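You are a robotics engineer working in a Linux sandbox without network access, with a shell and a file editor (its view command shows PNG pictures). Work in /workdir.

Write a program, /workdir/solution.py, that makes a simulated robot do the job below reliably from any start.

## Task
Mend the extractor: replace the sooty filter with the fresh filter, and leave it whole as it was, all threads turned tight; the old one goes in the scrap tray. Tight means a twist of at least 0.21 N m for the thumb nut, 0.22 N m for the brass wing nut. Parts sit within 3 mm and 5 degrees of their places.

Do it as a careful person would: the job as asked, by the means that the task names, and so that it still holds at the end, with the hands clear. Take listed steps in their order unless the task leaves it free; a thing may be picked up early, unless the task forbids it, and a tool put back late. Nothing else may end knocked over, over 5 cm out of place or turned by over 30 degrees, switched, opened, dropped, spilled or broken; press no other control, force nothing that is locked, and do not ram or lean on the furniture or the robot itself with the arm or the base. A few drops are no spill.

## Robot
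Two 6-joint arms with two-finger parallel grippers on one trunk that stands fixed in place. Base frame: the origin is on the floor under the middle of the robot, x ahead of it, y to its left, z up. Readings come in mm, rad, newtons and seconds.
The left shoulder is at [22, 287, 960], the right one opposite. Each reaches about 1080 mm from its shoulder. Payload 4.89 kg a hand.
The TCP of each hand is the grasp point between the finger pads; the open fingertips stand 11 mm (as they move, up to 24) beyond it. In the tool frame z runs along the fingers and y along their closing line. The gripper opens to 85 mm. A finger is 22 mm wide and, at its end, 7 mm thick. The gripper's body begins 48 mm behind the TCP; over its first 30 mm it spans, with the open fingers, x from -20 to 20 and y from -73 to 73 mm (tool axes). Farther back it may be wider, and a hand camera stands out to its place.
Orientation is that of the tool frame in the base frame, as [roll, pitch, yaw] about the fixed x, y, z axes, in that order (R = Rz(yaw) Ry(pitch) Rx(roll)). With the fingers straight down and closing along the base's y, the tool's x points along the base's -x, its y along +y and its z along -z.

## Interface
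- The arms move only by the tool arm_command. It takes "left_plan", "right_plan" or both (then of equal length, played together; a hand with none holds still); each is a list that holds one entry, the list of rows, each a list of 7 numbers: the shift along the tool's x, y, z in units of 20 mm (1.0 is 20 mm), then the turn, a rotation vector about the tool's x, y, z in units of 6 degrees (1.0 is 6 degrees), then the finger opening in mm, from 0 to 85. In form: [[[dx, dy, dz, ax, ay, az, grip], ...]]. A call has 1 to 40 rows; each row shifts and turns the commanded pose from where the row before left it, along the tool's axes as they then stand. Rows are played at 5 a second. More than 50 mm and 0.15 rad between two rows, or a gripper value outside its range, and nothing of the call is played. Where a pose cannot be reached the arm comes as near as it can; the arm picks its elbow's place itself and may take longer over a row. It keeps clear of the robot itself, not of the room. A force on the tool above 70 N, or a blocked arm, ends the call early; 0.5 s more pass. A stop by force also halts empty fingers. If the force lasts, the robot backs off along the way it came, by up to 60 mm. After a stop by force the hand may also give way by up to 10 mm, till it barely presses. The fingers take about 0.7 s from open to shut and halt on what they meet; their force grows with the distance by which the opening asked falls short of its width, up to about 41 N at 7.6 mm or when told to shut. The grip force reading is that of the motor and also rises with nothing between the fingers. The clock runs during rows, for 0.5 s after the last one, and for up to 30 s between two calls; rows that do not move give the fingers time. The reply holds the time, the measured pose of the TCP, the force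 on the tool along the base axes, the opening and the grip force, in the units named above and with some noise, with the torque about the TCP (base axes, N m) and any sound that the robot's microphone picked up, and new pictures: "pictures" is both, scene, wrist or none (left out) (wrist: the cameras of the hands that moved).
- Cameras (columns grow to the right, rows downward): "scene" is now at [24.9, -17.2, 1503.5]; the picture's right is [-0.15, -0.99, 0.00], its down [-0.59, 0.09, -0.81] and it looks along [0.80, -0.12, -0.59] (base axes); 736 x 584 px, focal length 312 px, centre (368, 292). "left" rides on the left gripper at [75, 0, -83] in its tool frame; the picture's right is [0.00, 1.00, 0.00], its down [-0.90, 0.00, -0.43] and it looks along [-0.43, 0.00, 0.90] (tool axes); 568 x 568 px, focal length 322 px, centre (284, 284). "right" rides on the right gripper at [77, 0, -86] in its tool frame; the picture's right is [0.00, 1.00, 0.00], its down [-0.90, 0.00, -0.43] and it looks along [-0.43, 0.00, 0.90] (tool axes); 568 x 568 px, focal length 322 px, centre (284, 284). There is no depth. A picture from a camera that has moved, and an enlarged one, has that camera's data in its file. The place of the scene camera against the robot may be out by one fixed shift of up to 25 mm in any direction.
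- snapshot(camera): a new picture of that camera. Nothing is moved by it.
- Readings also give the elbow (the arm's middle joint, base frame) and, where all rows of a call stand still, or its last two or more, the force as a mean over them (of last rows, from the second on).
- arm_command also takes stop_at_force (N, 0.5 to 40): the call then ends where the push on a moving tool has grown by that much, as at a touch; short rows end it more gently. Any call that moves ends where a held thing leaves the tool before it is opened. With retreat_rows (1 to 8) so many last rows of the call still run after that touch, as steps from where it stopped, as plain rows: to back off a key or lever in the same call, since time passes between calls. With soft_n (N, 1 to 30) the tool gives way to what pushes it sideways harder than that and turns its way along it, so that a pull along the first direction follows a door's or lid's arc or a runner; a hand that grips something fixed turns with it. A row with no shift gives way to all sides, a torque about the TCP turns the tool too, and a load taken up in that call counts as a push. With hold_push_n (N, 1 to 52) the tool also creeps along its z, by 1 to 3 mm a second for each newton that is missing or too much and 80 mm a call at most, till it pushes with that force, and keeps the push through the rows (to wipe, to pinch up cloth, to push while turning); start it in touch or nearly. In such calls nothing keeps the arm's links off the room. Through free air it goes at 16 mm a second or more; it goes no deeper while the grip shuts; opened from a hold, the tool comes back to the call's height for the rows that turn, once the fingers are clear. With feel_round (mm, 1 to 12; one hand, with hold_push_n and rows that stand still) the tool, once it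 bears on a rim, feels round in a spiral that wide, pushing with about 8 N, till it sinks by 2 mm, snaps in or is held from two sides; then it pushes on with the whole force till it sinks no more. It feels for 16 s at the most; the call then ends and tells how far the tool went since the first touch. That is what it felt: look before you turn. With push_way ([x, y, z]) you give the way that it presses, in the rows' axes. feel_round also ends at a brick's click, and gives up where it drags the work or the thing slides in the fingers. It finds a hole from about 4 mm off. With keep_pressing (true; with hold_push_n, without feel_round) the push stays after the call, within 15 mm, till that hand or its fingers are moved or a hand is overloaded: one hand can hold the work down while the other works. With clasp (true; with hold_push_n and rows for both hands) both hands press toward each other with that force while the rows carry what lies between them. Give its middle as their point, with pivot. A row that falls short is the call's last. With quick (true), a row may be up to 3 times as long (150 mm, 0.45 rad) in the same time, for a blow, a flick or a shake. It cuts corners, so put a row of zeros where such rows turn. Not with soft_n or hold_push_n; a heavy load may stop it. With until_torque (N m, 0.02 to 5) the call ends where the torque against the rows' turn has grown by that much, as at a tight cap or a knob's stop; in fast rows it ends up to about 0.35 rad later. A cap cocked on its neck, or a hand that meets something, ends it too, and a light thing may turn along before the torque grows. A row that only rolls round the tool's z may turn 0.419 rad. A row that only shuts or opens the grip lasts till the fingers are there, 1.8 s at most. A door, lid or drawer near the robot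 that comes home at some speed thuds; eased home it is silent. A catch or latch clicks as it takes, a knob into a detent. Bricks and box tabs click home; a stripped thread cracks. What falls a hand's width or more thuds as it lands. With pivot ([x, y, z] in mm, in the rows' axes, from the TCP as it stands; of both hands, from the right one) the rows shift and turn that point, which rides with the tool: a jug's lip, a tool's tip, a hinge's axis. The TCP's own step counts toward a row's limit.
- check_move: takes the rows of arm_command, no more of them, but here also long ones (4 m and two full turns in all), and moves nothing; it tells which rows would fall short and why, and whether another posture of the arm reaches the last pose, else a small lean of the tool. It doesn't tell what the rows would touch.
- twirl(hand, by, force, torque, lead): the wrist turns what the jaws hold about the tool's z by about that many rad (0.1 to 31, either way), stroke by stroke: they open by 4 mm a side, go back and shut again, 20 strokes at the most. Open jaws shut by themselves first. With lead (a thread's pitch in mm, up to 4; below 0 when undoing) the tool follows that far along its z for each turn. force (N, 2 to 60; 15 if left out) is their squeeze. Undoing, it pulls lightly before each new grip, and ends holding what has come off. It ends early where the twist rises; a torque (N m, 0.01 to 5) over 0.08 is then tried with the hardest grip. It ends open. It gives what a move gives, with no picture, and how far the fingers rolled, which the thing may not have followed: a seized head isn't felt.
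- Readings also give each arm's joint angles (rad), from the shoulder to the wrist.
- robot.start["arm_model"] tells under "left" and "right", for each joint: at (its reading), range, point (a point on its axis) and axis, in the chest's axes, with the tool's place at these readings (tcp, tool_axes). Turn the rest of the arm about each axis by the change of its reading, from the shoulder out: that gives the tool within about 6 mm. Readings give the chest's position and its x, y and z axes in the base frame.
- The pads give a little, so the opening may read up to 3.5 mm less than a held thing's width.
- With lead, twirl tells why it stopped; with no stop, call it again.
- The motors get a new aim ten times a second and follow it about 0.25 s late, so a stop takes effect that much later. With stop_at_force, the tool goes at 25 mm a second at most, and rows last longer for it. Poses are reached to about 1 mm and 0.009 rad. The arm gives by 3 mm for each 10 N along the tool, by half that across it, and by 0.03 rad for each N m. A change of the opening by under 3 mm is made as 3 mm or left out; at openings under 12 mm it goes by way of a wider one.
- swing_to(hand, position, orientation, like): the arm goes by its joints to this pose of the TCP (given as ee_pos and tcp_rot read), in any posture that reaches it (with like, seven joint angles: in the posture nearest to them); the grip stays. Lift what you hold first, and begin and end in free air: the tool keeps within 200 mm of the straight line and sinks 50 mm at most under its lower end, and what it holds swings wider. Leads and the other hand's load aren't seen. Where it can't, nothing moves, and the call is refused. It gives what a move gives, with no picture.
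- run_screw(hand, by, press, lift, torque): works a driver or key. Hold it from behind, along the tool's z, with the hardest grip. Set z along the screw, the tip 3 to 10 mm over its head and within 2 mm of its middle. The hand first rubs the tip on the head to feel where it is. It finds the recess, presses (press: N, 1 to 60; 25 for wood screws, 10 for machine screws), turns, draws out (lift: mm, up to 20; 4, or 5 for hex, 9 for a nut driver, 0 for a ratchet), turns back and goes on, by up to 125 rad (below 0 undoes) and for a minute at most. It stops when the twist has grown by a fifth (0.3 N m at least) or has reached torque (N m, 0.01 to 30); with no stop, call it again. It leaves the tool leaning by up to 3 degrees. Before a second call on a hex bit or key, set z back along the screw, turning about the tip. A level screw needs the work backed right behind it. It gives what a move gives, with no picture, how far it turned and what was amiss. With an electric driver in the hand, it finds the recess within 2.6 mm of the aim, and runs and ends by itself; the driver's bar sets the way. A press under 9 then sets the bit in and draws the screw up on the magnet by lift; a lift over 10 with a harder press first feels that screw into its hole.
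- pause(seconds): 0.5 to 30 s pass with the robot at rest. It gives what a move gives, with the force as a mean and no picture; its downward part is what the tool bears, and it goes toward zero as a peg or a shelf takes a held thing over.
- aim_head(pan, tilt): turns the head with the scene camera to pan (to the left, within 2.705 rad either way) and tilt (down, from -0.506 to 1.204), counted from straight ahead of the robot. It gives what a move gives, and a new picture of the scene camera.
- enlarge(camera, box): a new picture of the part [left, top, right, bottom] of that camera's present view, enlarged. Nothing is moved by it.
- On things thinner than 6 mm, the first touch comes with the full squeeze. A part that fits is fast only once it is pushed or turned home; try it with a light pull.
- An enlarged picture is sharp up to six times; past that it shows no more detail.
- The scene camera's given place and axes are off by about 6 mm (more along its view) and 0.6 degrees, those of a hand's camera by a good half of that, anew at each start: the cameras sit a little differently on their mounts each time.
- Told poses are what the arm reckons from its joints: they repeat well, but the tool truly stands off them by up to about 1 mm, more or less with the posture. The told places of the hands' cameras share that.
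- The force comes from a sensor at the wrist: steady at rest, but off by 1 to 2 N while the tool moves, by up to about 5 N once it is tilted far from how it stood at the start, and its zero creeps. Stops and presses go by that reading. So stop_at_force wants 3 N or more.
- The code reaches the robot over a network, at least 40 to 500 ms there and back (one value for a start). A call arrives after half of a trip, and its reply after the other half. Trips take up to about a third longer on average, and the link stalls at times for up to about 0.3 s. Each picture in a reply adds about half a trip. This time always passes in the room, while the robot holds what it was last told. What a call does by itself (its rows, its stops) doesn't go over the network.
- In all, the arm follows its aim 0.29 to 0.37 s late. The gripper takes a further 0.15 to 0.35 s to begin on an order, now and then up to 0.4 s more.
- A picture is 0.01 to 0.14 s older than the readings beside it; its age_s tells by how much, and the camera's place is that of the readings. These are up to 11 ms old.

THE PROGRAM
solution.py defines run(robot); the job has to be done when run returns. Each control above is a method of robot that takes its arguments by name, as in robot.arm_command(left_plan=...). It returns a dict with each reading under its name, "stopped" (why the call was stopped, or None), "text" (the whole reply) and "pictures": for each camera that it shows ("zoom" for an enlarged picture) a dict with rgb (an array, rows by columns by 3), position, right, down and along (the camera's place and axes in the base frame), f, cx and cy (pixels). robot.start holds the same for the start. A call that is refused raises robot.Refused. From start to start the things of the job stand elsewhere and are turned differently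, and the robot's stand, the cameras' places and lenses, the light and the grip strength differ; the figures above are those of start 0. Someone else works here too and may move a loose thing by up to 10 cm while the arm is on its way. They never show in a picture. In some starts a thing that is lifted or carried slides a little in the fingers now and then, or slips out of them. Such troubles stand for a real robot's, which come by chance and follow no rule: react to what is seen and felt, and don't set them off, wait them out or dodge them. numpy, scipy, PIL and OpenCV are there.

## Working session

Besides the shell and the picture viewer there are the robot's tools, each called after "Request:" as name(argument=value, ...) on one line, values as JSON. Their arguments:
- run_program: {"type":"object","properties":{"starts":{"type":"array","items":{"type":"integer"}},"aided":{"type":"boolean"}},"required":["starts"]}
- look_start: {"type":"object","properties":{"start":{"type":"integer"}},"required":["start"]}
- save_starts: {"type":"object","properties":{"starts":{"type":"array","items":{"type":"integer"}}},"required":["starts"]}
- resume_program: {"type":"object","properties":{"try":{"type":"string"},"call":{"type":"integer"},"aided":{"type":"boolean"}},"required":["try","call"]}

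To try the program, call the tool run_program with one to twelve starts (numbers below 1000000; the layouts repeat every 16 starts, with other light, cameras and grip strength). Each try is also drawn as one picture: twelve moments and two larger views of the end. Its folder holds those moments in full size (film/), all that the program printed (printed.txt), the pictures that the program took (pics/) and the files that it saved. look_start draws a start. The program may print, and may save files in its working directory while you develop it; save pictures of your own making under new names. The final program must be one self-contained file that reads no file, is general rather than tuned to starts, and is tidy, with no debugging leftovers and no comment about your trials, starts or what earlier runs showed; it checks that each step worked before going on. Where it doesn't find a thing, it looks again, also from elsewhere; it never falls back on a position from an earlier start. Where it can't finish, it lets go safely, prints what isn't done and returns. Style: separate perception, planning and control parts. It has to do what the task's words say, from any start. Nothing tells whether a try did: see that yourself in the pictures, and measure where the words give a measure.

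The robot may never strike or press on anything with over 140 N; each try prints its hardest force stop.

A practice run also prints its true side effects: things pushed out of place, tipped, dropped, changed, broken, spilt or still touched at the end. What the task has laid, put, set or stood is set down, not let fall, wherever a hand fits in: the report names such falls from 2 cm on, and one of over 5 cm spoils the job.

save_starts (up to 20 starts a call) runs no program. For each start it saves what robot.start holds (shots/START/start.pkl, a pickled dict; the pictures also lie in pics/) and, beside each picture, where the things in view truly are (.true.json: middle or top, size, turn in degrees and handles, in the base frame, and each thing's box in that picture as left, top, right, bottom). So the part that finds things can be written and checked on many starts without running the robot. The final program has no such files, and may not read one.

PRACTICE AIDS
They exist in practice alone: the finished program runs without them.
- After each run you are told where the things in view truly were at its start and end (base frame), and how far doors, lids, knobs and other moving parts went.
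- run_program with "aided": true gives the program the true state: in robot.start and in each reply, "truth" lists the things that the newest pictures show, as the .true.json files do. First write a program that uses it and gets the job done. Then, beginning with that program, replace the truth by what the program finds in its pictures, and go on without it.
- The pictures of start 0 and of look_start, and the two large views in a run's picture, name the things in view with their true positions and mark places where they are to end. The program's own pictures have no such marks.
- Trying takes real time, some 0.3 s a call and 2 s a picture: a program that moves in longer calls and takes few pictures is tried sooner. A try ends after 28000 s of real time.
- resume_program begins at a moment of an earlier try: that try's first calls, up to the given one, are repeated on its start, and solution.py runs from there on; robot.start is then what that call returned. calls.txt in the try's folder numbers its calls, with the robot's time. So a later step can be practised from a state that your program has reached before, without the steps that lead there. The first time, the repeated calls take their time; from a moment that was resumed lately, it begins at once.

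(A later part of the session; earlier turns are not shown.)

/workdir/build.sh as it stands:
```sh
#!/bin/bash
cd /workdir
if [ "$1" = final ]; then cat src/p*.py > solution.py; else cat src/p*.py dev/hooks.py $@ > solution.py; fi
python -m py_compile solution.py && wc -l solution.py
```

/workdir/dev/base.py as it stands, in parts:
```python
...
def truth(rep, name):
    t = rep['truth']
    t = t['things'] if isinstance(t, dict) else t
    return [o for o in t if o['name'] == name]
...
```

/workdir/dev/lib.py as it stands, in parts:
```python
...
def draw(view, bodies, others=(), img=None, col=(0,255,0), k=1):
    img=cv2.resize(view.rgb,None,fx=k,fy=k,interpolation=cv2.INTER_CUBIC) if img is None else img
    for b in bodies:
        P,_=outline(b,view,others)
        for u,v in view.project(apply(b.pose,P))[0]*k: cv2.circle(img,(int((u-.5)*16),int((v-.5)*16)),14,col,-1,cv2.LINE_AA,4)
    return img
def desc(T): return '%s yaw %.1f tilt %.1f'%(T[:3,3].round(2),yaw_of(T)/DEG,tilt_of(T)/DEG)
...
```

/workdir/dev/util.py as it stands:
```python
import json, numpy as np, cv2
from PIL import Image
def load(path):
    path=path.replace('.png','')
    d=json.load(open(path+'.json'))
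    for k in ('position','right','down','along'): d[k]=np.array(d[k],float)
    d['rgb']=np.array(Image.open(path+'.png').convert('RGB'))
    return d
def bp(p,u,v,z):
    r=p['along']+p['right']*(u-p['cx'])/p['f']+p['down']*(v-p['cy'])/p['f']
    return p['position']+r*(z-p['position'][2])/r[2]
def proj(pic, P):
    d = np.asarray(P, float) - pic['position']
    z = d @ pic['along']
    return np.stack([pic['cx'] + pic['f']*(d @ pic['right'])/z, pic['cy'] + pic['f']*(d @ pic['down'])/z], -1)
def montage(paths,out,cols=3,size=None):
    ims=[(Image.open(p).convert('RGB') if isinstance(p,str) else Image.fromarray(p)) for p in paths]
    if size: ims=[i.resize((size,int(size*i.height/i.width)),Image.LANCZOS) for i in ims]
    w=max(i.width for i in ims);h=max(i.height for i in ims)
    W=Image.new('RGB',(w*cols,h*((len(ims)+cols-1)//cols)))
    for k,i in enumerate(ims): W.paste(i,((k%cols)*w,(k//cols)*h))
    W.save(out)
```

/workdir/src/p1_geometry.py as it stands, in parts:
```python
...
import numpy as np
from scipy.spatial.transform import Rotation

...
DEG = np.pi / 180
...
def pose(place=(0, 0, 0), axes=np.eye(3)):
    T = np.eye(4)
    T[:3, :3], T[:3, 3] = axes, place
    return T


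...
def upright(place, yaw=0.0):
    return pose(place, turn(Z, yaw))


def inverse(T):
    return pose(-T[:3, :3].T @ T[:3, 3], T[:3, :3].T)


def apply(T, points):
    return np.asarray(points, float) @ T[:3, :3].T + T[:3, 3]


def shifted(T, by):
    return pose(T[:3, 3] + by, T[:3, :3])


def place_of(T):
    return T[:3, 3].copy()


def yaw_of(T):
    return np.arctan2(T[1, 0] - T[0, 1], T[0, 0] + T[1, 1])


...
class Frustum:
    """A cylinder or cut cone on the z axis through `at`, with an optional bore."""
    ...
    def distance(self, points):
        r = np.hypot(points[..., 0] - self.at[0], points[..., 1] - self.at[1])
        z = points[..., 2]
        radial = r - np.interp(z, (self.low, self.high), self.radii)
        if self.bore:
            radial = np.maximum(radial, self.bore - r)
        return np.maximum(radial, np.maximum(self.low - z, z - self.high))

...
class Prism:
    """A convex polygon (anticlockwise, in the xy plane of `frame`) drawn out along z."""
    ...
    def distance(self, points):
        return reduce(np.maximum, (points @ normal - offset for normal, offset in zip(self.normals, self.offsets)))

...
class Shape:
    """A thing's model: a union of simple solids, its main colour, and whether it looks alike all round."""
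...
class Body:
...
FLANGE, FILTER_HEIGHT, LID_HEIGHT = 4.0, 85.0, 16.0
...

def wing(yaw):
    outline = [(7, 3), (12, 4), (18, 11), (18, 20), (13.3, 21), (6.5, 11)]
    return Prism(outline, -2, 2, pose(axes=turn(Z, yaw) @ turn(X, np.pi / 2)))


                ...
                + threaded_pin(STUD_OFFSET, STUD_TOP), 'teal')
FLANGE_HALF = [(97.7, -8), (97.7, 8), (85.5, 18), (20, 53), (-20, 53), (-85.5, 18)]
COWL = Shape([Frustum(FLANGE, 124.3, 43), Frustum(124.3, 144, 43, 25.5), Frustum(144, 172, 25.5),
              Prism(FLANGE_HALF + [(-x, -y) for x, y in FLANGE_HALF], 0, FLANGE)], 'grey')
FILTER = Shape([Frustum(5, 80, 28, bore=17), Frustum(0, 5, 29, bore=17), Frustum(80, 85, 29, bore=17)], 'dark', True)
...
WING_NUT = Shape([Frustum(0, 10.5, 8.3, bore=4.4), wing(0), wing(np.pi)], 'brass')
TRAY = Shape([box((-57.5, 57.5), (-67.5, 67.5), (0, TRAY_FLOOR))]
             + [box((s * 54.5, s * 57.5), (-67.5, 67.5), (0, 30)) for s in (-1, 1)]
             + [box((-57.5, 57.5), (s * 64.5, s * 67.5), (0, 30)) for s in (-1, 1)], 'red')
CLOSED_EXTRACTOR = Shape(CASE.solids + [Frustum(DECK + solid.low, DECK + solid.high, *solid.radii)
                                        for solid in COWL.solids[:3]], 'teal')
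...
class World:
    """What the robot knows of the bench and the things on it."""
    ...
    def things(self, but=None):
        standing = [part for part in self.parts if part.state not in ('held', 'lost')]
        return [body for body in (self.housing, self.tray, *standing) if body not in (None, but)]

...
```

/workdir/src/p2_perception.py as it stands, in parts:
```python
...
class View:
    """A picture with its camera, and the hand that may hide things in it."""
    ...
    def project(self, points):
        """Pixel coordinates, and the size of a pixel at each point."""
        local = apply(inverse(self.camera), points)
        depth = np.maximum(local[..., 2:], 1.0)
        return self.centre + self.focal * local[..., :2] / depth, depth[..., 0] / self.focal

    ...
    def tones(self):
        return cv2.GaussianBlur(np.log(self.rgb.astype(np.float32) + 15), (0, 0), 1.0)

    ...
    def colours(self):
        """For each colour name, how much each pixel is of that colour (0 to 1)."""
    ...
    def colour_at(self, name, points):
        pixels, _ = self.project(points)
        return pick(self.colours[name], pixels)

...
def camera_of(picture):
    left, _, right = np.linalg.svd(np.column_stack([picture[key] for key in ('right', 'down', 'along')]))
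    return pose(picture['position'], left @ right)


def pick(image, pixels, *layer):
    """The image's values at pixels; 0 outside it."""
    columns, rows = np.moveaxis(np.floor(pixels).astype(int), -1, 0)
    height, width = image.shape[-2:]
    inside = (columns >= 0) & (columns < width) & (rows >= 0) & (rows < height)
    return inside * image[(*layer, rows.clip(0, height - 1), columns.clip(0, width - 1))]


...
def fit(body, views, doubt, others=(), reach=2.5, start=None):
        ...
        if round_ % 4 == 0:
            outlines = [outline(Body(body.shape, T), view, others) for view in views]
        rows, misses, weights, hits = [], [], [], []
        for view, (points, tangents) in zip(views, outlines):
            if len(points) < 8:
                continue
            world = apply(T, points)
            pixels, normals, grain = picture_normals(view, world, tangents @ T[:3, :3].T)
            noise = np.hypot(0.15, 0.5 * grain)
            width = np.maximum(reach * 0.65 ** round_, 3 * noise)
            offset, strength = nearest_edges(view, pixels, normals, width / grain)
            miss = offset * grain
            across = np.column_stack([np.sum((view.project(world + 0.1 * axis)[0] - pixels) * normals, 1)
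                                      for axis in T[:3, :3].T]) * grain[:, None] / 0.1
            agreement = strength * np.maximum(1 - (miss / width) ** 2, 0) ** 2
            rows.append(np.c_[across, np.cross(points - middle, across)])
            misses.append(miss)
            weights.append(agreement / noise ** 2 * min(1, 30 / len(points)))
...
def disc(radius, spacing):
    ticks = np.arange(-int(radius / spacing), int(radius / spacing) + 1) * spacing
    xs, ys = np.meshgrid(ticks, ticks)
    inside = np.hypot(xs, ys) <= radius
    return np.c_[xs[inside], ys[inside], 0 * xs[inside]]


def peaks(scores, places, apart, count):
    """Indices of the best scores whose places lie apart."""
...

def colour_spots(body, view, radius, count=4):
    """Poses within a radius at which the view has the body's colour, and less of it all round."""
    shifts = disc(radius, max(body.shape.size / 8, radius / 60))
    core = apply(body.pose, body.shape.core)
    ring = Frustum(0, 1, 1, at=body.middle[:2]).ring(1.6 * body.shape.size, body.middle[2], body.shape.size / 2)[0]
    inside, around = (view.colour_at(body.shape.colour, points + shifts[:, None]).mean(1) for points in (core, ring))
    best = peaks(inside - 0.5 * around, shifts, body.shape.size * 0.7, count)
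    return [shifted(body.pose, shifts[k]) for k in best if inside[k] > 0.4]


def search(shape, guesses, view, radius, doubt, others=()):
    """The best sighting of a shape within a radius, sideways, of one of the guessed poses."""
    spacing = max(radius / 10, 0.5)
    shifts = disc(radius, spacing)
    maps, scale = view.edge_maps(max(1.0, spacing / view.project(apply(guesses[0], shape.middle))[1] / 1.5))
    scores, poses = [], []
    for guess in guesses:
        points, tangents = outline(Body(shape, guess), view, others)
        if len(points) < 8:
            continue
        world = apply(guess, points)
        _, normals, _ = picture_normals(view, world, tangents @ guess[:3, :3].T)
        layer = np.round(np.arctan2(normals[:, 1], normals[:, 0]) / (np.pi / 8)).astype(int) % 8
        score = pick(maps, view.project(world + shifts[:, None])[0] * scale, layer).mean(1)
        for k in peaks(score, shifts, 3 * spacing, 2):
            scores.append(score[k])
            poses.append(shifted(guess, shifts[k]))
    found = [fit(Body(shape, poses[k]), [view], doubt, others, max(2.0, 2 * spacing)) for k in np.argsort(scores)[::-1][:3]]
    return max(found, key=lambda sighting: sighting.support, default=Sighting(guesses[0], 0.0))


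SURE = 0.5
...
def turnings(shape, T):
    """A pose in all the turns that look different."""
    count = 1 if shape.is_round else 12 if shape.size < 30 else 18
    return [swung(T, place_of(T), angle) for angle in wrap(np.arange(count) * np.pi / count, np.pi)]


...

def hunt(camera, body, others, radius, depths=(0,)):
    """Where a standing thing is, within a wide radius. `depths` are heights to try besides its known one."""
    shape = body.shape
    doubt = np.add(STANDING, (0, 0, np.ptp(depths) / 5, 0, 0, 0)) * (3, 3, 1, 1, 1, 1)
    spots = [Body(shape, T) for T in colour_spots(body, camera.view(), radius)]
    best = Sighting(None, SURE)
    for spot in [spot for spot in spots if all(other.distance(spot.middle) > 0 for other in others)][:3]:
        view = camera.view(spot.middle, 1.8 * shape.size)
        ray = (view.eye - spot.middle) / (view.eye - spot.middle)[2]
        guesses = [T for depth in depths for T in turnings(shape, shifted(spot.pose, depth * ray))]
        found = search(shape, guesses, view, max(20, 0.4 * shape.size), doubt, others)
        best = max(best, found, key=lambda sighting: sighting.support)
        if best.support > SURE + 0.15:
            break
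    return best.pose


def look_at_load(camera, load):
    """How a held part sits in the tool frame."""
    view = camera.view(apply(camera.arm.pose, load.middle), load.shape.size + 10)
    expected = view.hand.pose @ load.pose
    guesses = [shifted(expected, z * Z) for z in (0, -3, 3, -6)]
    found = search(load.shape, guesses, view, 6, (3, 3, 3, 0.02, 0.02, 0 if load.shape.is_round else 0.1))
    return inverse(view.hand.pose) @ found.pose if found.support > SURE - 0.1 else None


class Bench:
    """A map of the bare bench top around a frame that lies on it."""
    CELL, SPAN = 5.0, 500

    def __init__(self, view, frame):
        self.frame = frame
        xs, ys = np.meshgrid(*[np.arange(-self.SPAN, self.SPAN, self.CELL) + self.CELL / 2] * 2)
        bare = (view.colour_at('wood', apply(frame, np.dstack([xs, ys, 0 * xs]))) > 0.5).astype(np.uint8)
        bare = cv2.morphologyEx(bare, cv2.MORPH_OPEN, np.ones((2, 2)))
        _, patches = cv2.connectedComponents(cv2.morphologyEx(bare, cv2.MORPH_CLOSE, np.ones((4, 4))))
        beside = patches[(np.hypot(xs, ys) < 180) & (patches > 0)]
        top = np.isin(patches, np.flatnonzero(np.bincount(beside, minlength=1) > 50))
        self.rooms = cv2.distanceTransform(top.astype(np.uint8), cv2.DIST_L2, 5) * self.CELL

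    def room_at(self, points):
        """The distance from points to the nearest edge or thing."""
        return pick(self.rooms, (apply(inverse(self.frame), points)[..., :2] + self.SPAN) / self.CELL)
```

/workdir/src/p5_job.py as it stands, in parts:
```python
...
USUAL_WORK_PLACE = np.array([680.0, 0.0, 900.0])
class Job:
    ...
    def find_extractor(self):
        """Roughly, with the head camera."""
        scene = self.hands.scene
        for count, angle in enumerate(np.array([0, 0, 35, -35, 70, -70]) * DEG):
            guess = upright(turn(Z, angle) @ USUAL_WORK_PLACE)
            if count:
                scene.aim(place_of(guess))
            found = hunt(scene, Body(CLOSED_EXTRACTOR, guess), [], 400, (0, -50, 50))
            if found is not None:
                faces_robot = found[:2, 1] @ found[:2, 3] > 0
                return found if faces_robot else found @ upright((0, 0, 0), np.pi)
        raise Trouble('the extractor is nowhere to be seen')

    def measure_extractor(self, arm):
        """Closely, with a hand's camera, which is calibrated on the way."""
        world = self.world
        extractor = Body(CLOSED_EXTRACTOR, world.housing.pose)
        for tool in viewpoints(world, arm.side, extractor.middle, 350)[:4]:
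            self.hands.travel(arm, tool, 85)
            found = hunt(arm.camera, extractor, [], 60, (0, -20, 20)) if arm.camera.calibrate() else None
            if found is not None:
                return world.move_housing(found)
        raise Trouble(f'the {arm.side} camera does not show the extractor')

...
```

View /workdir/pics/m1.png

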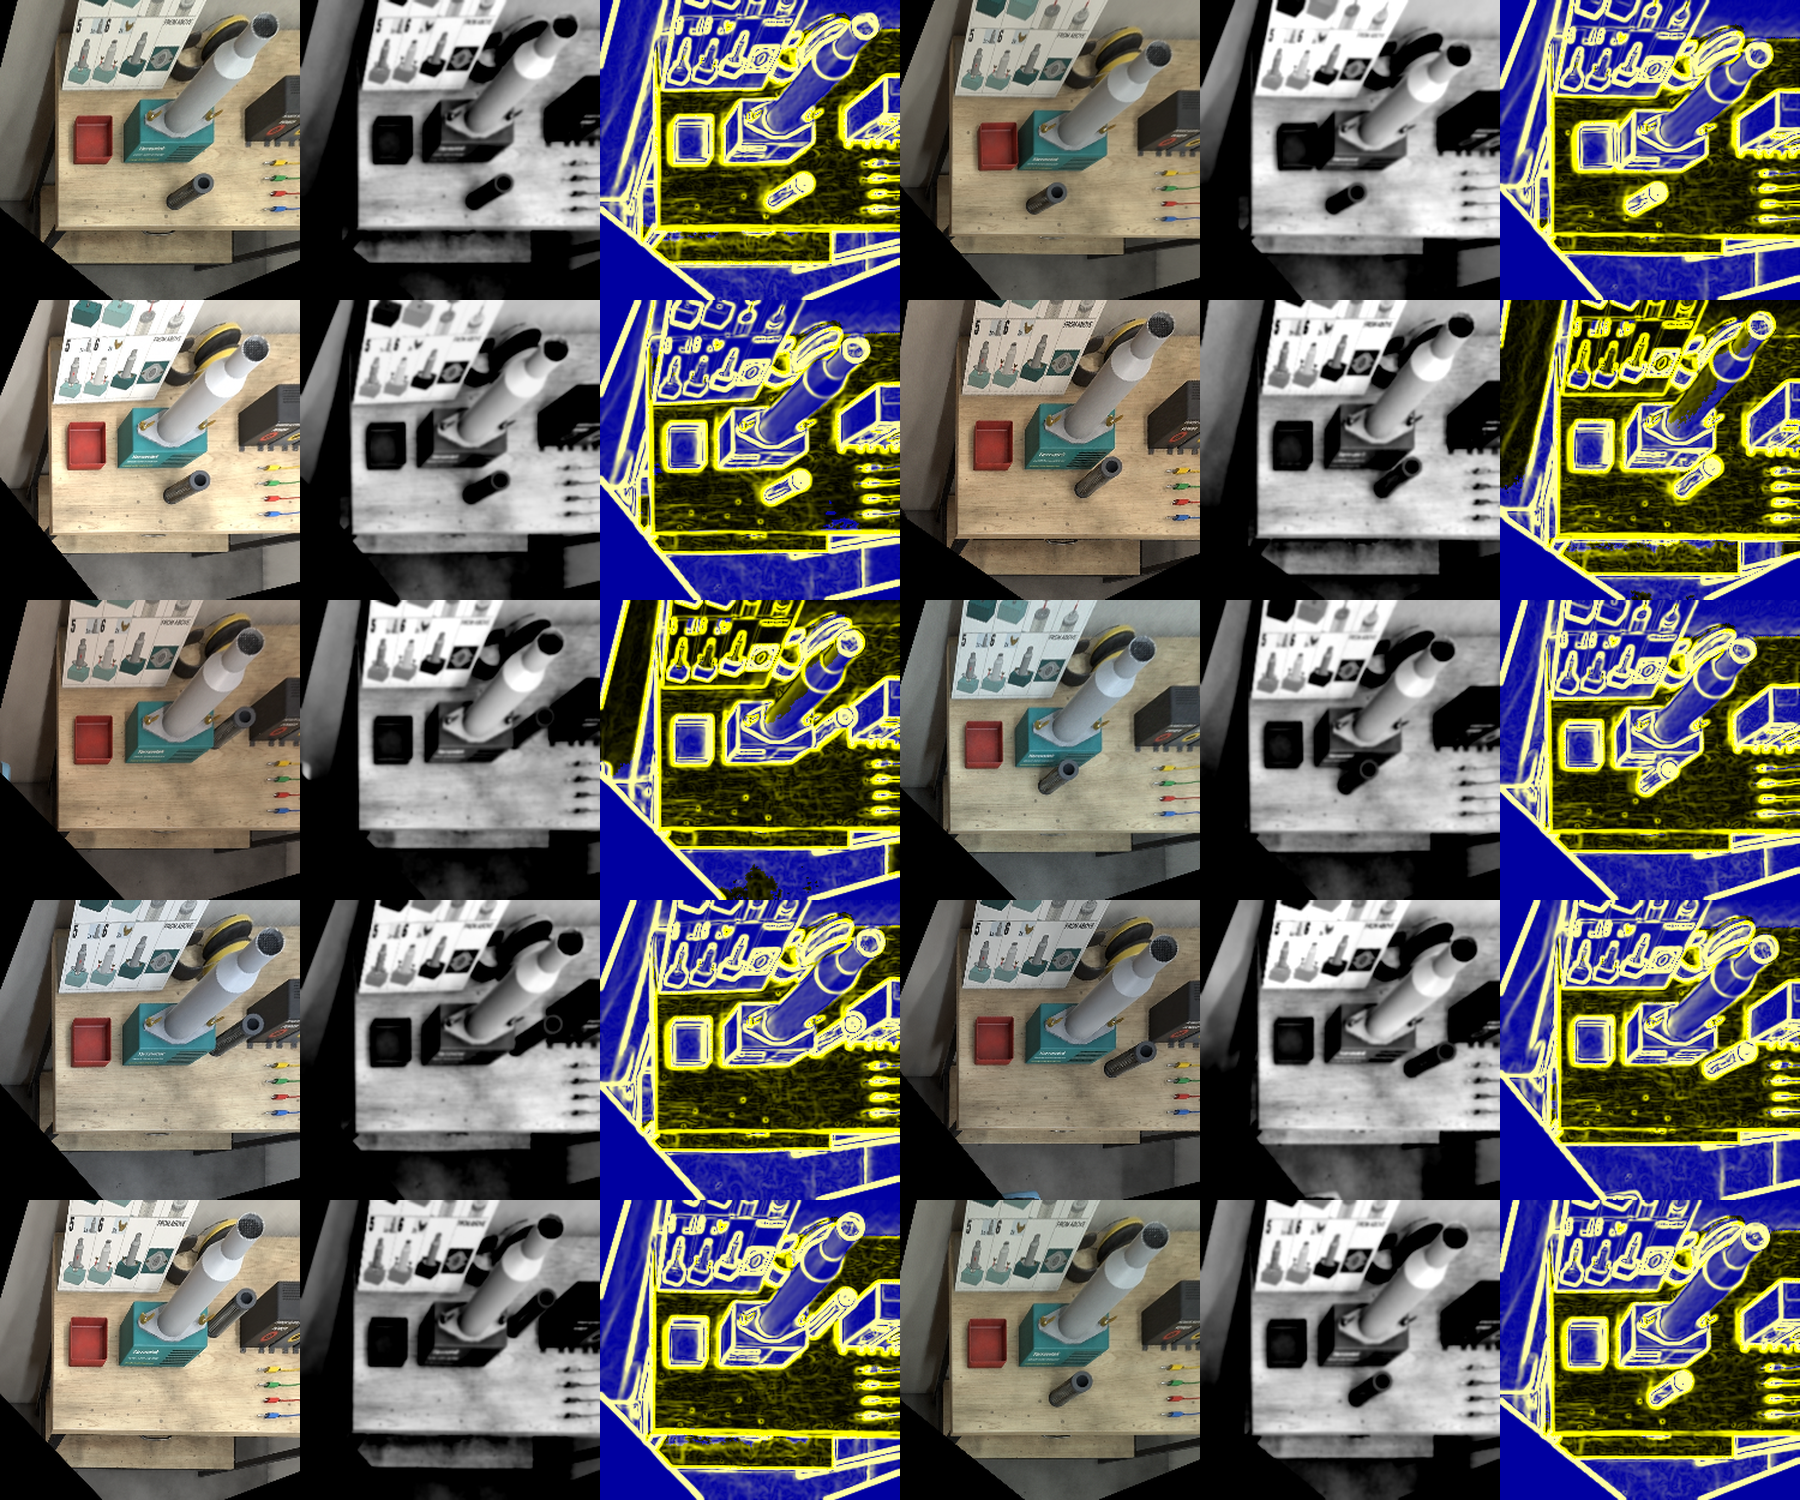

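```bash
cd /workdir; python - <<'E'
import re
s=open('src/p2_perception.py').read()
s=s.replace("""            noise = np.hypot(0.15, 0.5 * grain)
""","""            noise = np.hypot(max(0.15, body.shape.size / 250), 0.5 * grain)
""")
a=s.index("def colour_spots"); b=s.index("def search(")
s=s[:a]+'''def colour_spots(body, view, radius, count):
    """Poses within a radius at which the view has the body's colour, and less of it all round."""
    shifts = disc(radius, max(body.shape.size / 8, radius / 60))
    core = apply(body.pose, body.shape.core)
    ring = body.middle + Frustum(0, 1, 1).ring(1.3 * body.shape.size, 0, body.shape.size / 3)[0] @ view.camera[:3, :3].T
    inside, around = (view.colour_at(body.shape.colour, points + shifts[:, None]).mean(1) for points in (core, ring))
    best = peaks(inside - 0.6 * around, shifts, body.shape.size * 0.8, count)
    return [shifted(body.pose, shifts[k]) for k in best if inside[k] > 0.4]


'''+s[b:]
a=s.index("def hunt("); b=s.index("def look_at_load")
s=s[:a]+'''def hunt(camera, body, others, radius, height_doubt=0.0):
    """Where a standing thing is, within a wide radius, and at its known height unless that is in doubt."""
    def along_ray(T, rise):
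        ray = view.eye - apply(T, shape.middle)
        return shifted(T, rise * ray / ray[2])

    shape, view = body.shape, camera.view(body.middle, radius + body.shape.size)
    doubt = (15, 15, max(height_doubt / 2, np.linalg.norm(view.eye - body.middle) / 100), 0, 0, 0.1)
    spots = [T for T in colour_spots(body, view, radius, 10) if all(o.distance(apply(T, shape.middle)) > 0 for o in others)]
    rises = sorted({0, -height_doubt, height_doubt})
    rough = [search(shape, [T for rise in rises for T in turnings(shape, along_ray(spot, rise))], view,
                    max(20, 0.4 * shape.size), doubt, others) for spot in spots[:8 if shape.size < 60 else 3]]
    for sighting in sorted(rough, key=lambda sighting: -sighting.support)[:2]:
        view = camera.view(apply(sighting.pose, shape.middle), shape.size + 15)
        found = search(shape, [sighting.pose], view, 8, doubt, others)
        if found.support > SURE:
            return found.pose if height_doubt else along_ray(found.pose, body.pose[2, 3] - found.pose[2, 3])
    return None


'''+s[b:]
a=s.index("class Bench")
s=s[:a]+'''class Bench:
    """A map of the bare bench top around a frame that lies on it."""
    CELL, SPAN = 4.0, 500

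    def __init__(self, view, frame):
        self.frame = frame
        xs, ys = np.meshgrid(*[np.arange(-self.SPAN, self.SPAN, self.CELL) + self.CELL / 2] * 2)
        pixels = view.project(apply(frame, np.dstack([xs, ys, 0 * xs])))[0]
        tone = cv2.GaussianBlur(pick(view.tones.mean(2), pixels), (0, 0), 0.9)
        slope = np.hypot(cv2.Sobel(tone, -1, 1, 0), cv2.Sobel(tone, -1, 0, 1)) / 8
        wood, near = pick(view.colours['wood'], pixels) > 0.5, np.hypot(xs, ys) < 200
        bare = wood & (slope < 0.04) & (tone > np.median(tone[wood & near]) - 0.3)
        _, marks, stats, _ = cv2.connectedComponentsWithStats((~bare).astype(np.uint8))
        bare |= stats[marks, cv2.CC_STAT_AREA] < 25
        bare = cv2.morphologyEx(bare.astype(np.uint8), cv2.MORPH_OPEN, cv2.getStructuringElement(cv2.MORPH_ELLIPSE, (9, 9)))
        _, patches = cv2.connectedComponents(bare)
        top = np.isin(patches, patches[near & (patches > 0)])
        self.rooms = cv2.distanceTransform(top.astype(np.uint8), cv2.DIST_L2, 5) * self.CELL

    def room_at(self, points):
        """The distance from points to the nearest edge or thing."""
        return pick(self.rooms, (apply(inverse(self.frame), points)[..., :2] + self.SPAN) / self.CELL)
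'''
open('src/p2_perception.py','w').write(s)
s=open('src/p5_job.py').read()
s=s.replace("[], 400, (0, -50, 50))","[], 400, 50)").replace("[], 60, (0, -20, 20))","[], 60, 20)")
open('src/p5_job.py','w').write(s)
E
cat > dev/t9.py <<'E'
from lib import *
import time
S=(100,101,102,103,105,106,108,109,110,111)
class Fake:
    def __init__(s,pics): s.pics=pics; s.shift=np.zeros(3)
    def view(s,place=None,radius=None):
        best=None
        for p in s.pics:
            v=View(p,shifted(camera_of(p),s.shift))
            if place is None: return v
            px,g=v.project(place)
            fits=np.all(px-0.7*radius/g>0) and np.all(px+0.7*radius/g<v.extent)
            if best is None or (fits and v.focal>best.focal): best=v
        return best
_s=search; log=[]
import lib
def s2(*a,**k):
    r=_s(*a,**k); log.append(round(r.support,2)); return r
lib.search=s2
ims=[]
for s in S:
    d=f'/workdir/runs/026_start{s}/'
    T=pickle.load(open(d+'truth.pkl','rb'))
    tr={o['name']:o for o in T}
    c=np.array(tr['intake cowl']['centre'])*[1,1,0]+[0,0,900]
    cam=Fake([load(d+'pics/'+n) for n in ('004_scene','005_zoom','006_zoom','007_zoom','008_zoom')])
    t=time.time(); log.clear()
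    rough=hunt(cam,Body(CLOSED_EXTRACTOR,upright(USUAL_WORK_PLACE)),[],400,50)
    print(s,'housing',log,None if rough is None else (place_of(rough)-c,round(yaw_of(rough)/DEG)),'%.1fs'%(time.time()-t))
    frame=upright(c,-45*DEG); w=World(frame); cam.shift=c-place_of(rough)
    B=Bench(cam.view(c,480),frame); ims.append(np.dstack([np.clip(B.rooms*3+60*(B.rooms>0),0,255).astype(np.uint8)]*3)[::-1].copy())
    for sh,n,k in((TRAY,'fume scrap','top'),(FILTER,'fresh filter','centre')):
        t=time.time(); log.clear()
        f=hunt(cam,Body(sh,frame),w.things(),420)
        print('   ',n,log,None if f is None else ((place_of(f)-tr[n][k])[:2],round(yaw_of(f)/DEG)),'%.1fs'%(time.time()-t))
        if sh is TRAY and f is not None: w.tray=Body(TRAY,f)
montage(ims,'/workdir/pics/m1.png',5,300)
E
cd dev && OMP_NUM_THREADS=1 python t9.py | sed 's/np.float64//g'
```

```text
100 housing [(0.66), (0.73)] (array([13.98,  2.37,  6.36]), -44) 2.9s
    fume scrap [(0.57), (0.23), (0.3), (0.52)] (array([ 0.77, -1.69]), -45) 5.4s
    fresh filter [(0.63), (0.33), (0.3), (0.33), (0.26), (0.27), (0.28), (0.3), (0.67)] (array([3.81, 0.12]), -45) 4.8s
101 housing [(0.65), (0.71)] (array([-17.31,  -3.02,   9.2 ]), -43) 1.9s
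    fume scrap [(0.56), (0.4), (0.27), (0.56)] (array([1.77, 2.47]), -43) 3.2s
    fresh filter [(0.63), (0.33), (0.28), (0.26), (0.18), (0.28), (0.19), (0.23), (0.79)] (array([-0.5 ,  1.85]), -45) 3.7s
102 housing [(0.68), (0.69)] (array([-3.46,  4.66,  4.15]), -45) 2.5s
    fume scrap [(0.53), (0.34), (0.24), (0.56)] (array([-6.06,  0.07]), -44) 4.4s
    fresh filter [(0.64), (0.23), (0.29), (0.16), (0.17), (0.27), (0.21), (0.21), (0.78)] (array([-0.45, -1.94]), -45) 4.5s
103 housing [(0.74), (0.77)] (array([ -9.74, -18.83,  16.57]), -45) 2.7s
    fume scrap [(0.59), (0.29), (0.33), (0.63)] (array([1.64, 0.1 ]), -45) 3.7s
    fresh filter [(0.6), (0.23), (0.35), (0.32), (0.69), (0.25), (0.26), (0.37), (0.74)] (array([1.43, 0.45]), -45) 3.6s
105 housing [(0.69), (0.76)] (array([ 9.5 , -5.16, 18.58]), -45) 1.8s
    fume scrap [(0.55), (0.43), (0.46), (0.57)] (array([-0.14,  1.68]), -45) 2.8s
    fresh filter [(0.21), (0.19), (0.67), (0.22), (0.23), (0.19), (0.13), (0.24), (0.7)] (array([1.39, 0.63]), -45) 3.8s
106 housing [(0.63), (0.62)] (array([-9.78, 12.02,  5.45]), -43) 2.6s
    fume scrap [(0.57), (0.31), (0.36), (0.62)] (array([-2.85, -0.14]), -45) 4.1s
    fresh filter [(0.59), (0.24), (0.32), (0.31), (0.23), (0.29), (0.25), (0.29), (0.72)] (array([ 0.03, -0.9 ]), -45) 3.1s
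108 housing [(0.75), (0.35), (0.77)] (array([-5.69, -1.71, 19.87]), -44) 3.2s
    fume scrap [(0.43), (0.28), (0.29), (0.51)] (array([-0.34, -1.48]), -45) 5.0s
    fresh filter [(0.61), (0.36), (0.3), (0.2), (0.27), (0.29), (0.15), (0.27), (0.72)] (array([2.18, 1.18]), -45) 4.9s
109 housing [(0.79), (0.79), (0.76)] (array([20.47, -4.83, 10.05]), -45) 3.1s
    fume scrap [(0.46), (0.26), (0.49), (0.43), (0.55)] (array([-5.79,  2.65]), -45) 3.2s
    fresh filter [(0.48), (0.18), (0.59), (0.31), (0.23), (0.29), (0.28), (0.26), (0.72)] (array([-1.41, -2.72]), -45) 4.3s
110 housing [(0.75), (0.74)] (array([-2.4 ,  1.04,  8.47]), -44) 2.5s
    fume scrap [(0.6), (0.37), (0.33), (0.66)] (array([0.63, 3.16]), -46) 3.7s
    fresh filter [(0.17), (0.6), (0.25), (0.21), (0.19), (0.18), (0.28), (0.31), (0.68)] (array([-5.51, -2.85]), -45) 3.3s
111 housing [(0.47), (0.68), (0.7)] (array([-15.71,   1.83,  20.78]), -43) 3.1s
    fume scrap [(0.57), (0.39), (0.44), (0.6)] (array([-1.25,  0.13]), -45) 4.2s
    fresh filter [(0.62), (0.3), (0.32), (0.23), (0.25), (0.24), (0.24), (0.29), (0.82)] (array([ 0.04, -0.07]), -45) 5.2s
```

View /workdir/pics/m1.png

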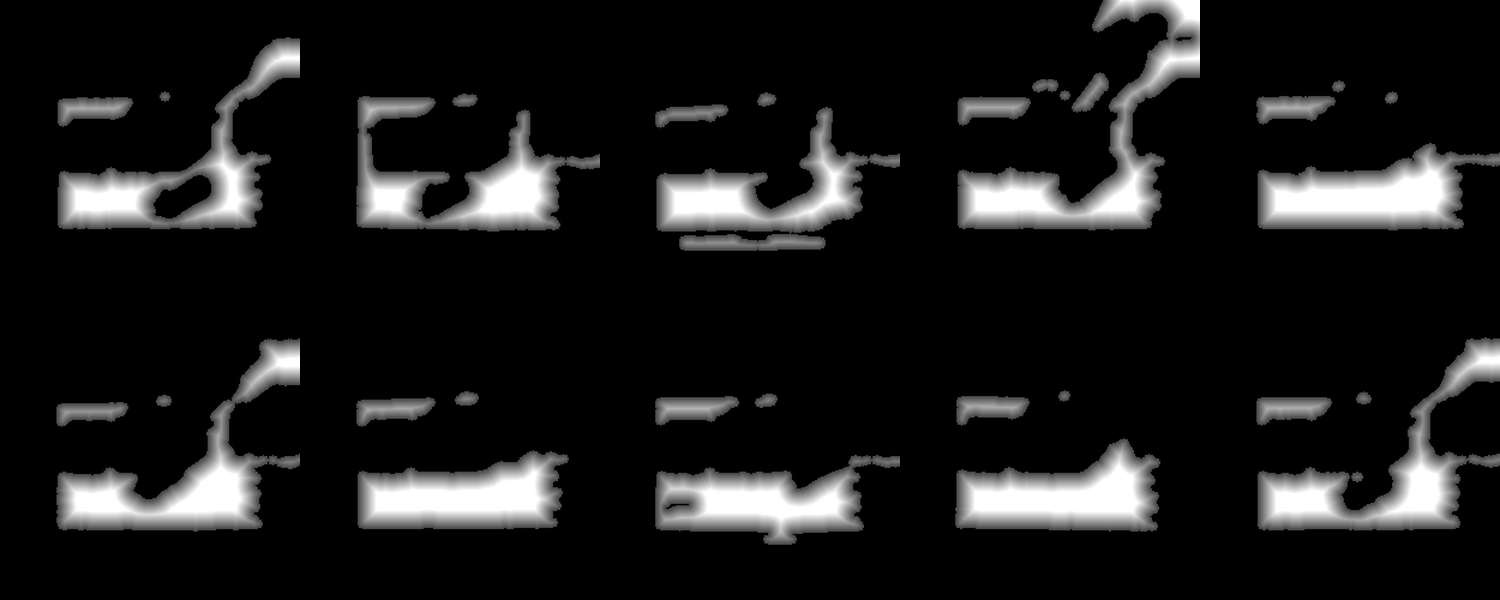

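```bash
cd /workdir/dev; cat > t10.py <<'E'
from lib import *
ims=[]
for s in (100,108,110):
    d=f'/workdir/runs/026_start{s}/'
    T=pickle.load(open(d+'truth.pkl','rb')); tr={o['name']:o for o in T}
    for n in ('007_zoom','012_left'):
        p=load(d+'pics/'+n); v=View(p)
        g=upright(np.array(tr['fume scrap']['top'])-[0,0,4],-45*DEG)
        f=search(TRAY,[g],v,35,(15,15,10,0,0,.1)); print(f.support,desc(f.pose))
        px,gr=v.project(apply(f.pose,TRAY.middle)); h=int(100/gr)
        k=600/(2*h)
        img=draw(v,[Body(TRAY,f.pose)],k=k); x,y=(px*k).astype(int)
        img=np.pad(img,((300,300),(300,300),(0,0)))
        ims.append(img[y:y+600,x:x+600].copy())
montage(ims,'/workdir/pics/m1.png',3)
E
OMP_NUM_THREADS=1 python t10.py
```

```text
0.5454771449712906 [629.05 196.36 898.65] yaw -44.8 tilt 0.0
0.45980522190077705 [620.71 183.04 896.7 ] yaw -45.0 tilt 0.0
0.5147762133027811 [551.42 115.37 907.68] yaw -44.8 tilt 0.0
0.5696438892176566 [535.78 101.87 903.35] yaw -45.1 tilt 0.0
0.5744271061336469 [578.95 225.13 906.45] yaw -45.8 tilt 0.0
0.562695509600525 [580.28 216.57 894.83] yaw -44.9 tilt 0.0
```

View /workdir/pics/m1.png

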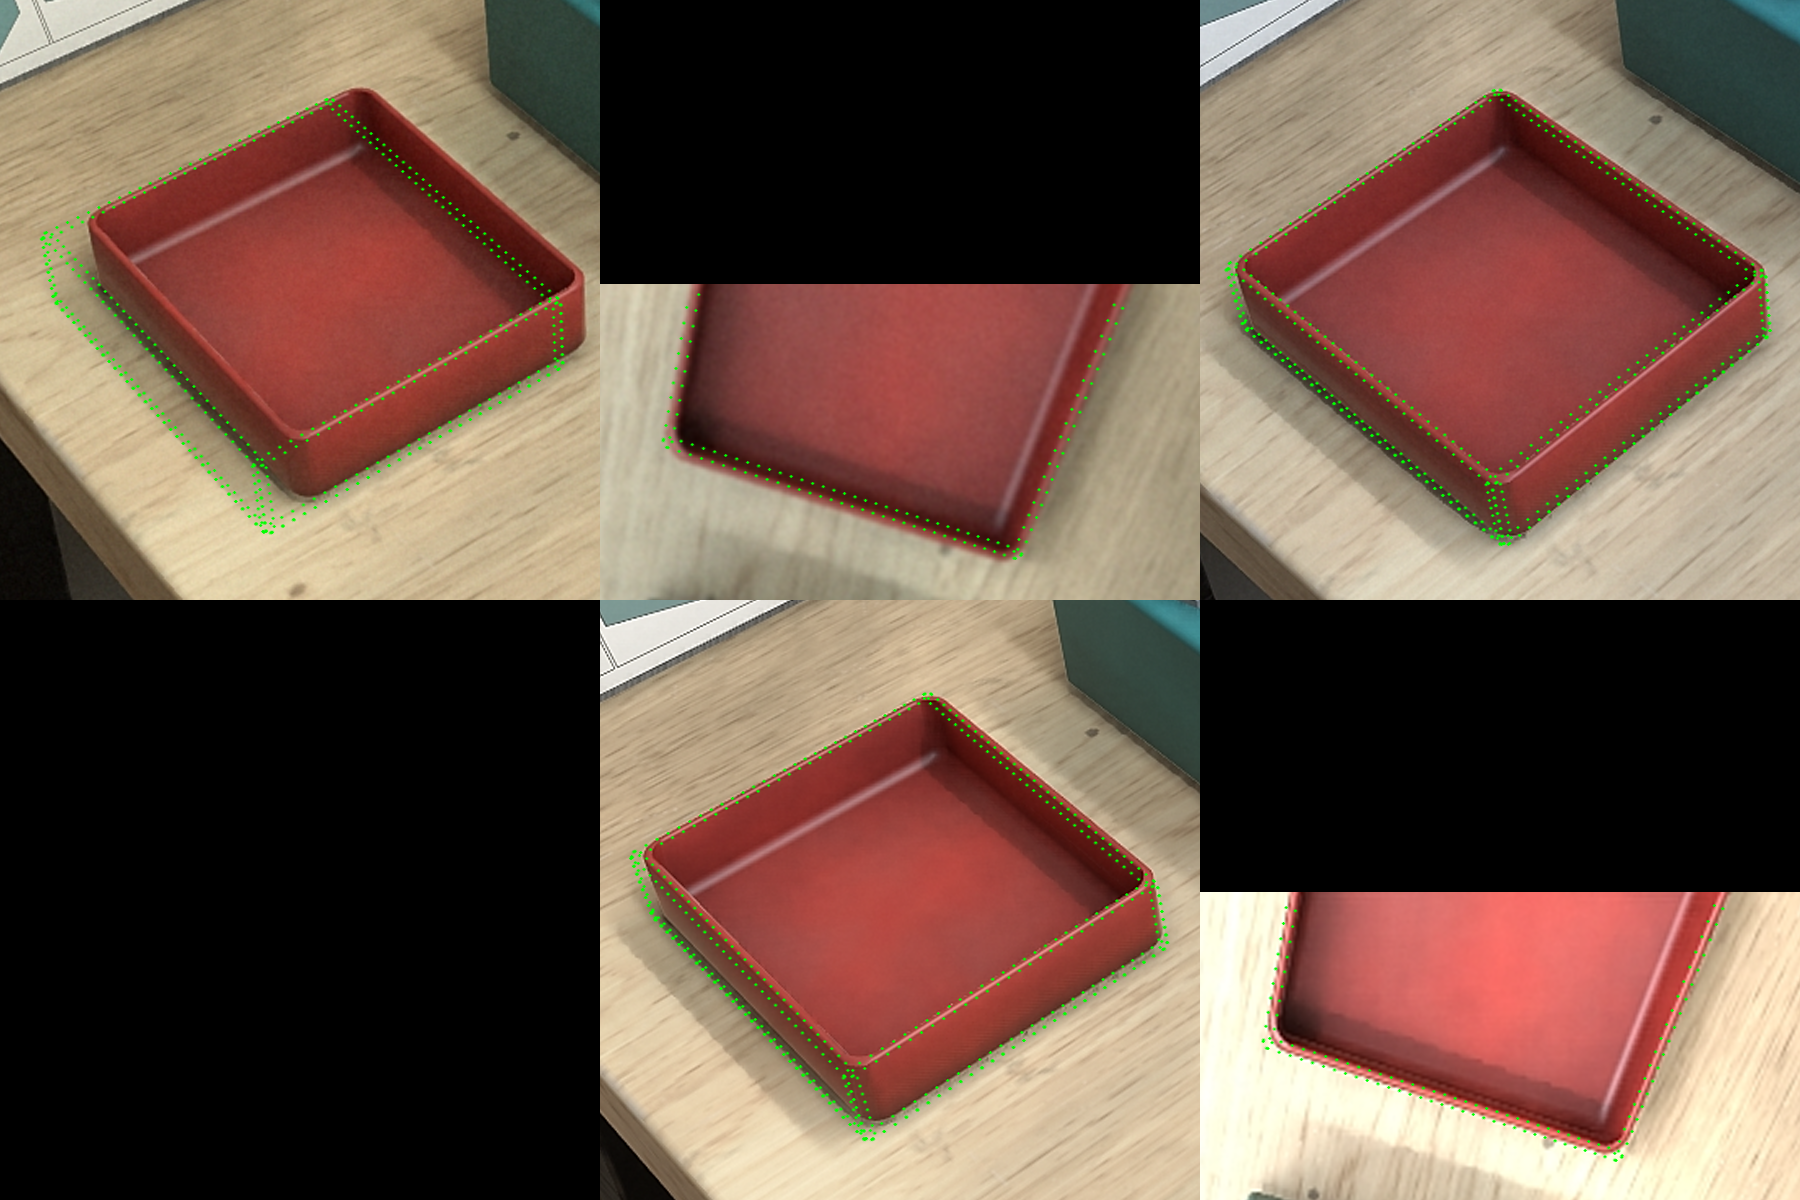

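```bash
cd /workdir; python - <<'E'
s=open('src/p1_geometry.py').read()
a=s.index("TRAY = Shape("); b=s.index("CLOSED_EXTRACTOR =")
s=s[:a]+"""TRAY = Shape([Prism(point_symmetric([(57, -62), (57, 62), (52, 67), (-52, 67)]), 2, 29.5)], 'red')
"""+s[b:]
s=s.replace("""FLANGE_HALF = [(97.7, -8), (97.7, 8), (85.5, 18), (20, 53), (-20, 53), (-85.5, 18)]
""","""FLANGE_OUTLINE = point_symmetric([(97.7, -8), (97.7, 8), (85.5, 18), (20, 53), (-20, 53), (-85.5, 18)])
""").replace("Prism(FLANGE_HALF + [(-x, -y) for x, y in FLANGE_HALF], 0, FLANGE)","Prism(FLANGE_OUTLINE, 0, FLANGE)")
s=s.replace("""def wing(yaw):""","""def point_symmetric(half):
    return half + [(-x, -y) for x, y in half]


def wing(yaw):""")
s=s.replace("from scipy.spatial","from scipy.ndimage import median_filter\nfrom scipy.spatial")
open('src/p1_geometry.py','w').write(s)
s=open('src/p2_perception.py').read()
s=s.replace("""        slope = np.hypot(cv2.Sobel(tone, -1, 1, 0), cv2.Sobel(tone, -1, 0, 1)) / 8
""","""        slopes = np.gradient(tone)
        long_edges = np.hypot(median_filter(slopes[0], (1, 41)), median_filter(slopes[1], (41, 1)))
""").replace("bare = wood & (slope < 0.04) & (tone > np.median(tone[wood & near]) - 0.3)","bare = wood & (np.hypot(*slopes) < 0.045) & (long_edges < 0.02) & (tone > np.median(tone[wood & near]) - 0.4)")
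open('src/p2_perception.py','w').write(s)
E
cd dev;  OMP_NUM_THREADS=1 python t9.py | sed 's/np.float64//g' | grep scrap
```

```text
    fume scrap [(0.77), (0.51), (0.52), (0.72)] (array([-0.6 , -3.13]), -45) 2.2s
    fume scrap [(0.73), (0.51), (0.33), (0.71)] (array([0.98, 0.28]), -43) 1.5s
    fume scrap [(0.71), (0.46), (0.38), (0.85)] (array([-5.62, -1.47]), -44) 1.5s
    fume scrap [(0.76), (0.51), (0.64), (0.85)] (array([ 1.93, -1.04]), -45) 2.5s
    fume scrap [(0.66), (0.5), (0.43), (0.77)] (array([-0.57, -1.07]), -45) 2.2s
    fume scrap [(0.7), (0.48), (0.34), (0.74)] (array([-4.24, -1.44]), -45) 2.5s
    fume scrap [(0.76), (0.53), (0.42), (0.75)] (array([-0.74, -1.89]), -45) 2.6s
    fume scrap [(0.69), (0.46), (0.44), (0.83)] (array([-3.01,  1.57]), -45) 2.2s
    fume scrap [(0.73), (0.46), (0.4), (0.83)] (array([0.85, 2.13]), -46) 2.3s
    fume scrap [(0.7), (0.46), (0.37), (0.79)] (array([-2.66, -1.29]), -45) 2.5s
```

View /workdir/pics/m1.png

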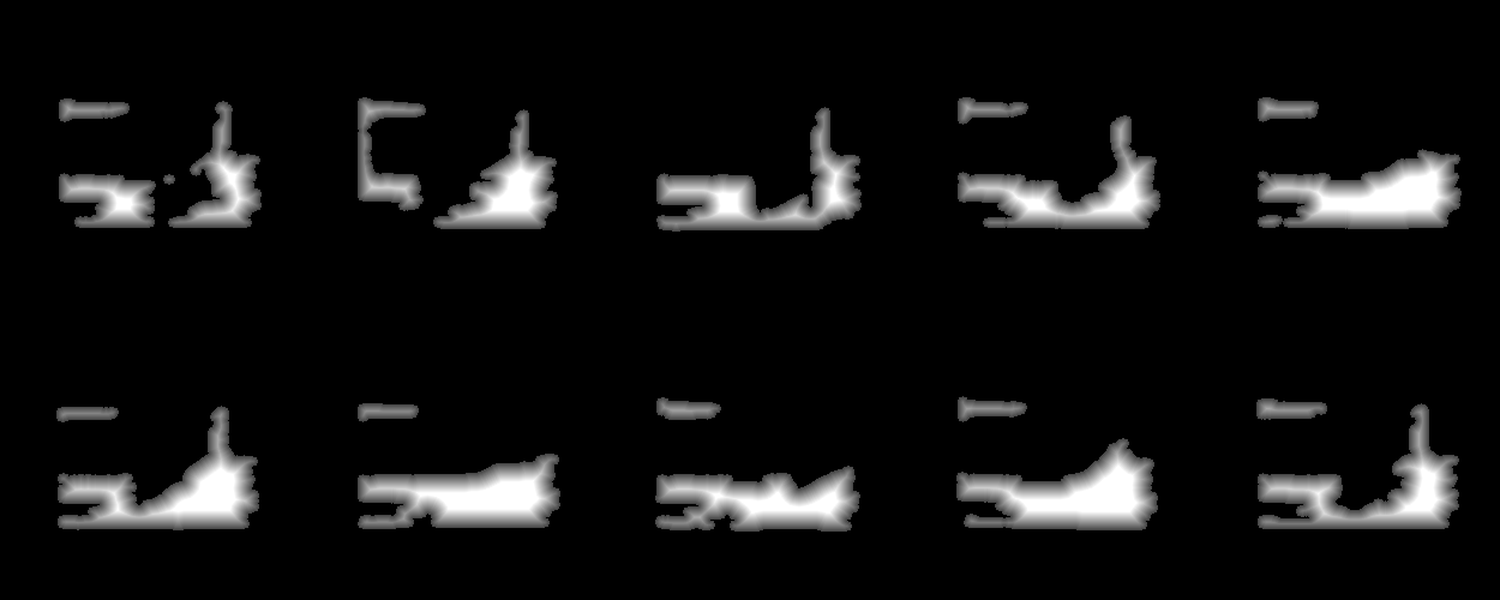

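```bash
cd /workdir/dev; cat > t11.py <<'E'
from lib import *
S=(100,101,102,103,105,106,108,109,110,111)
for s in S:
    T=pickle.load(open(f'/workdir/runs/026_start{s}/truth.pkl','rb'))
    c=np.array([o for o in T if o['name']=='intake cowl'][0]['centre'])*[1,1,0]+[0,0,900]
    frame=upright(c,-45*DEG)
    v=View(load(f'/workdir/runs/026_start{s}/pics/006_zoom'))
    C=4.0;SP=500
    xs,ys=np.meshgrid(*[np.arange(-SP,SP,C)+C/2]*2)
    px=v.project(apply(frame,np.dstack([xs,ys,0*xs])))[0]
    out=[]
    for sig in (0.9,1.5):
        tone=cv2.GaussianBlur(pick(v.tones.mean(2),px),(0,0),sig)
        sl=np.gradient(tone)
        for L in (1,41,81):
            m=median_filter(sl[0],(1,L))
            cols=(xs[0]>-270)&(xs[0]<330)
            edge=m[(ys[:,0]>-310)&(ys[:,0]<-245)][:,cols].max(0).min()
            grain=np.abs(m[(ys[:,0]>-225)&(ys[:,0]<-110)][:,(xs[0]>-270)&(xs[0]<-110)]).max()
            out.append('%.3f/%.3f'%(edge,grain))
    print(s,out)
E
OMP_NUM_THREADS=1 python t11.py
```

```text
100 ['0.094/0.080', '0.118/0.028', '0.121/0.020', '0.076/0.047', '0.097/0.023', '0.099/0.019']
101 ['0.054/0.080', '0.060/0.028', '0.075/0.023', '0.042/0.047', '0.047/0.022', '0.057/0.022']
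102 ['0.045/0.078', '0.059/0.027', '0.078/0.020', '0.030/0.046', '0.041/0.022', '0.058/0.017']
103 ['0.129/0.090', '0.225/0.030', '0.223/0.022', '0.105/0.052', '0.153/0.024', '0.164/0.022']
105 ['0.053/0.088', '0.074/0.029', '0.092/0.021', '0.033/0.046', '0.054/0.023', '0.073/0.020']
106 ['0.048/0.085', '0.073/0.029', '0.085/0.018', '0.040/0.046', '0.056/0.023', '0.065/0.016']
108 ['0.073/0.087', '0.089/0.027', '0.097/0.019', '0.057/0.043', '0.064/0.022', '0.080/0.016']
109 ['0.061/0.094', '0.078/0.030', '0.075/0.022', '0.070/0.050', '0.080/0.023', '0.078/0.018']
110 ['0.102/0.084', '0.114/0.030', '0.131/0.022', '0.089/0.046', '0.095/0.023', '0.107/0.018']
111 ['0.057/0.091', '0.071/0.028', '0.084/0.018', '0.047/0.046', '0.060/0.022', '0.071/0.015']
```

```bash
cd /workdir; python - <<'E'
s=open('src/p2_perception.py').read()
s=s.replace("bare = wood & (np.hypot(*slopes) < 0.045) & (long_edges < 0.02) & (tone > np.median(tone[wood & near]) - 0.4)","bare = wood & (np.hypot(*slopes) < 0.11) & (long_edges < 0.042) & (tone > np.median(tone[wood & near]) - 0.4)")
s=s.replace("""        _, marks, stats, _ = cv2.connectedComponentsWithStats((~bare).astype(np.uint8))
        bare |= stats[marks, cv2.CC_STAT_AREA] < 25
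""","""        _, marks, stats, _ = cv2.connectedComponentsWithStats((~bare).astype(np.uint8))
        bare |= stats[marks, cv2.CC_STAT_AREA] < 15
""")
open('src/p2_perception.py','w').write(s)
E
cd dev; cat > t12.py <<'E'
from lib import *
S=(100,101,102,103,105,106,108,109,110,111); ims=[]
for s in S:
    d=f'/workdir/runs/026_start{s}/'
    T=pickle.load(open(d+'truth.pkl','rb')); tr={o['name']:o for o in T}
    c=np.array(tr['intake cowl']['centre'])*[1,1,0]+[0,0,900]
    frame=upright(c,-45*DEG); p=load(d+'pics/005_zoom')
    f=search(CLOSED_EXTRACTOR,[frame],View(p),45,(15,15,15,0,0,.1))
    p=load(d+'pics/006_zoom')
    B=Bench(View(p,shifted(camera_of(p),c-place_of(f.pose))),frame); ims.append(np.dstack([np.clip(B.rooms*3+60*(B.rooms>0),0,255).astype(np.uint8)]*3)[::-1].copy())
montage(ims,'/workdir/pics/m1.png',5,250)
E
OMP_NUM_THREADS=1 python t12.py; cd ..; ./build.sh
```

```text
1573 solution.py
```

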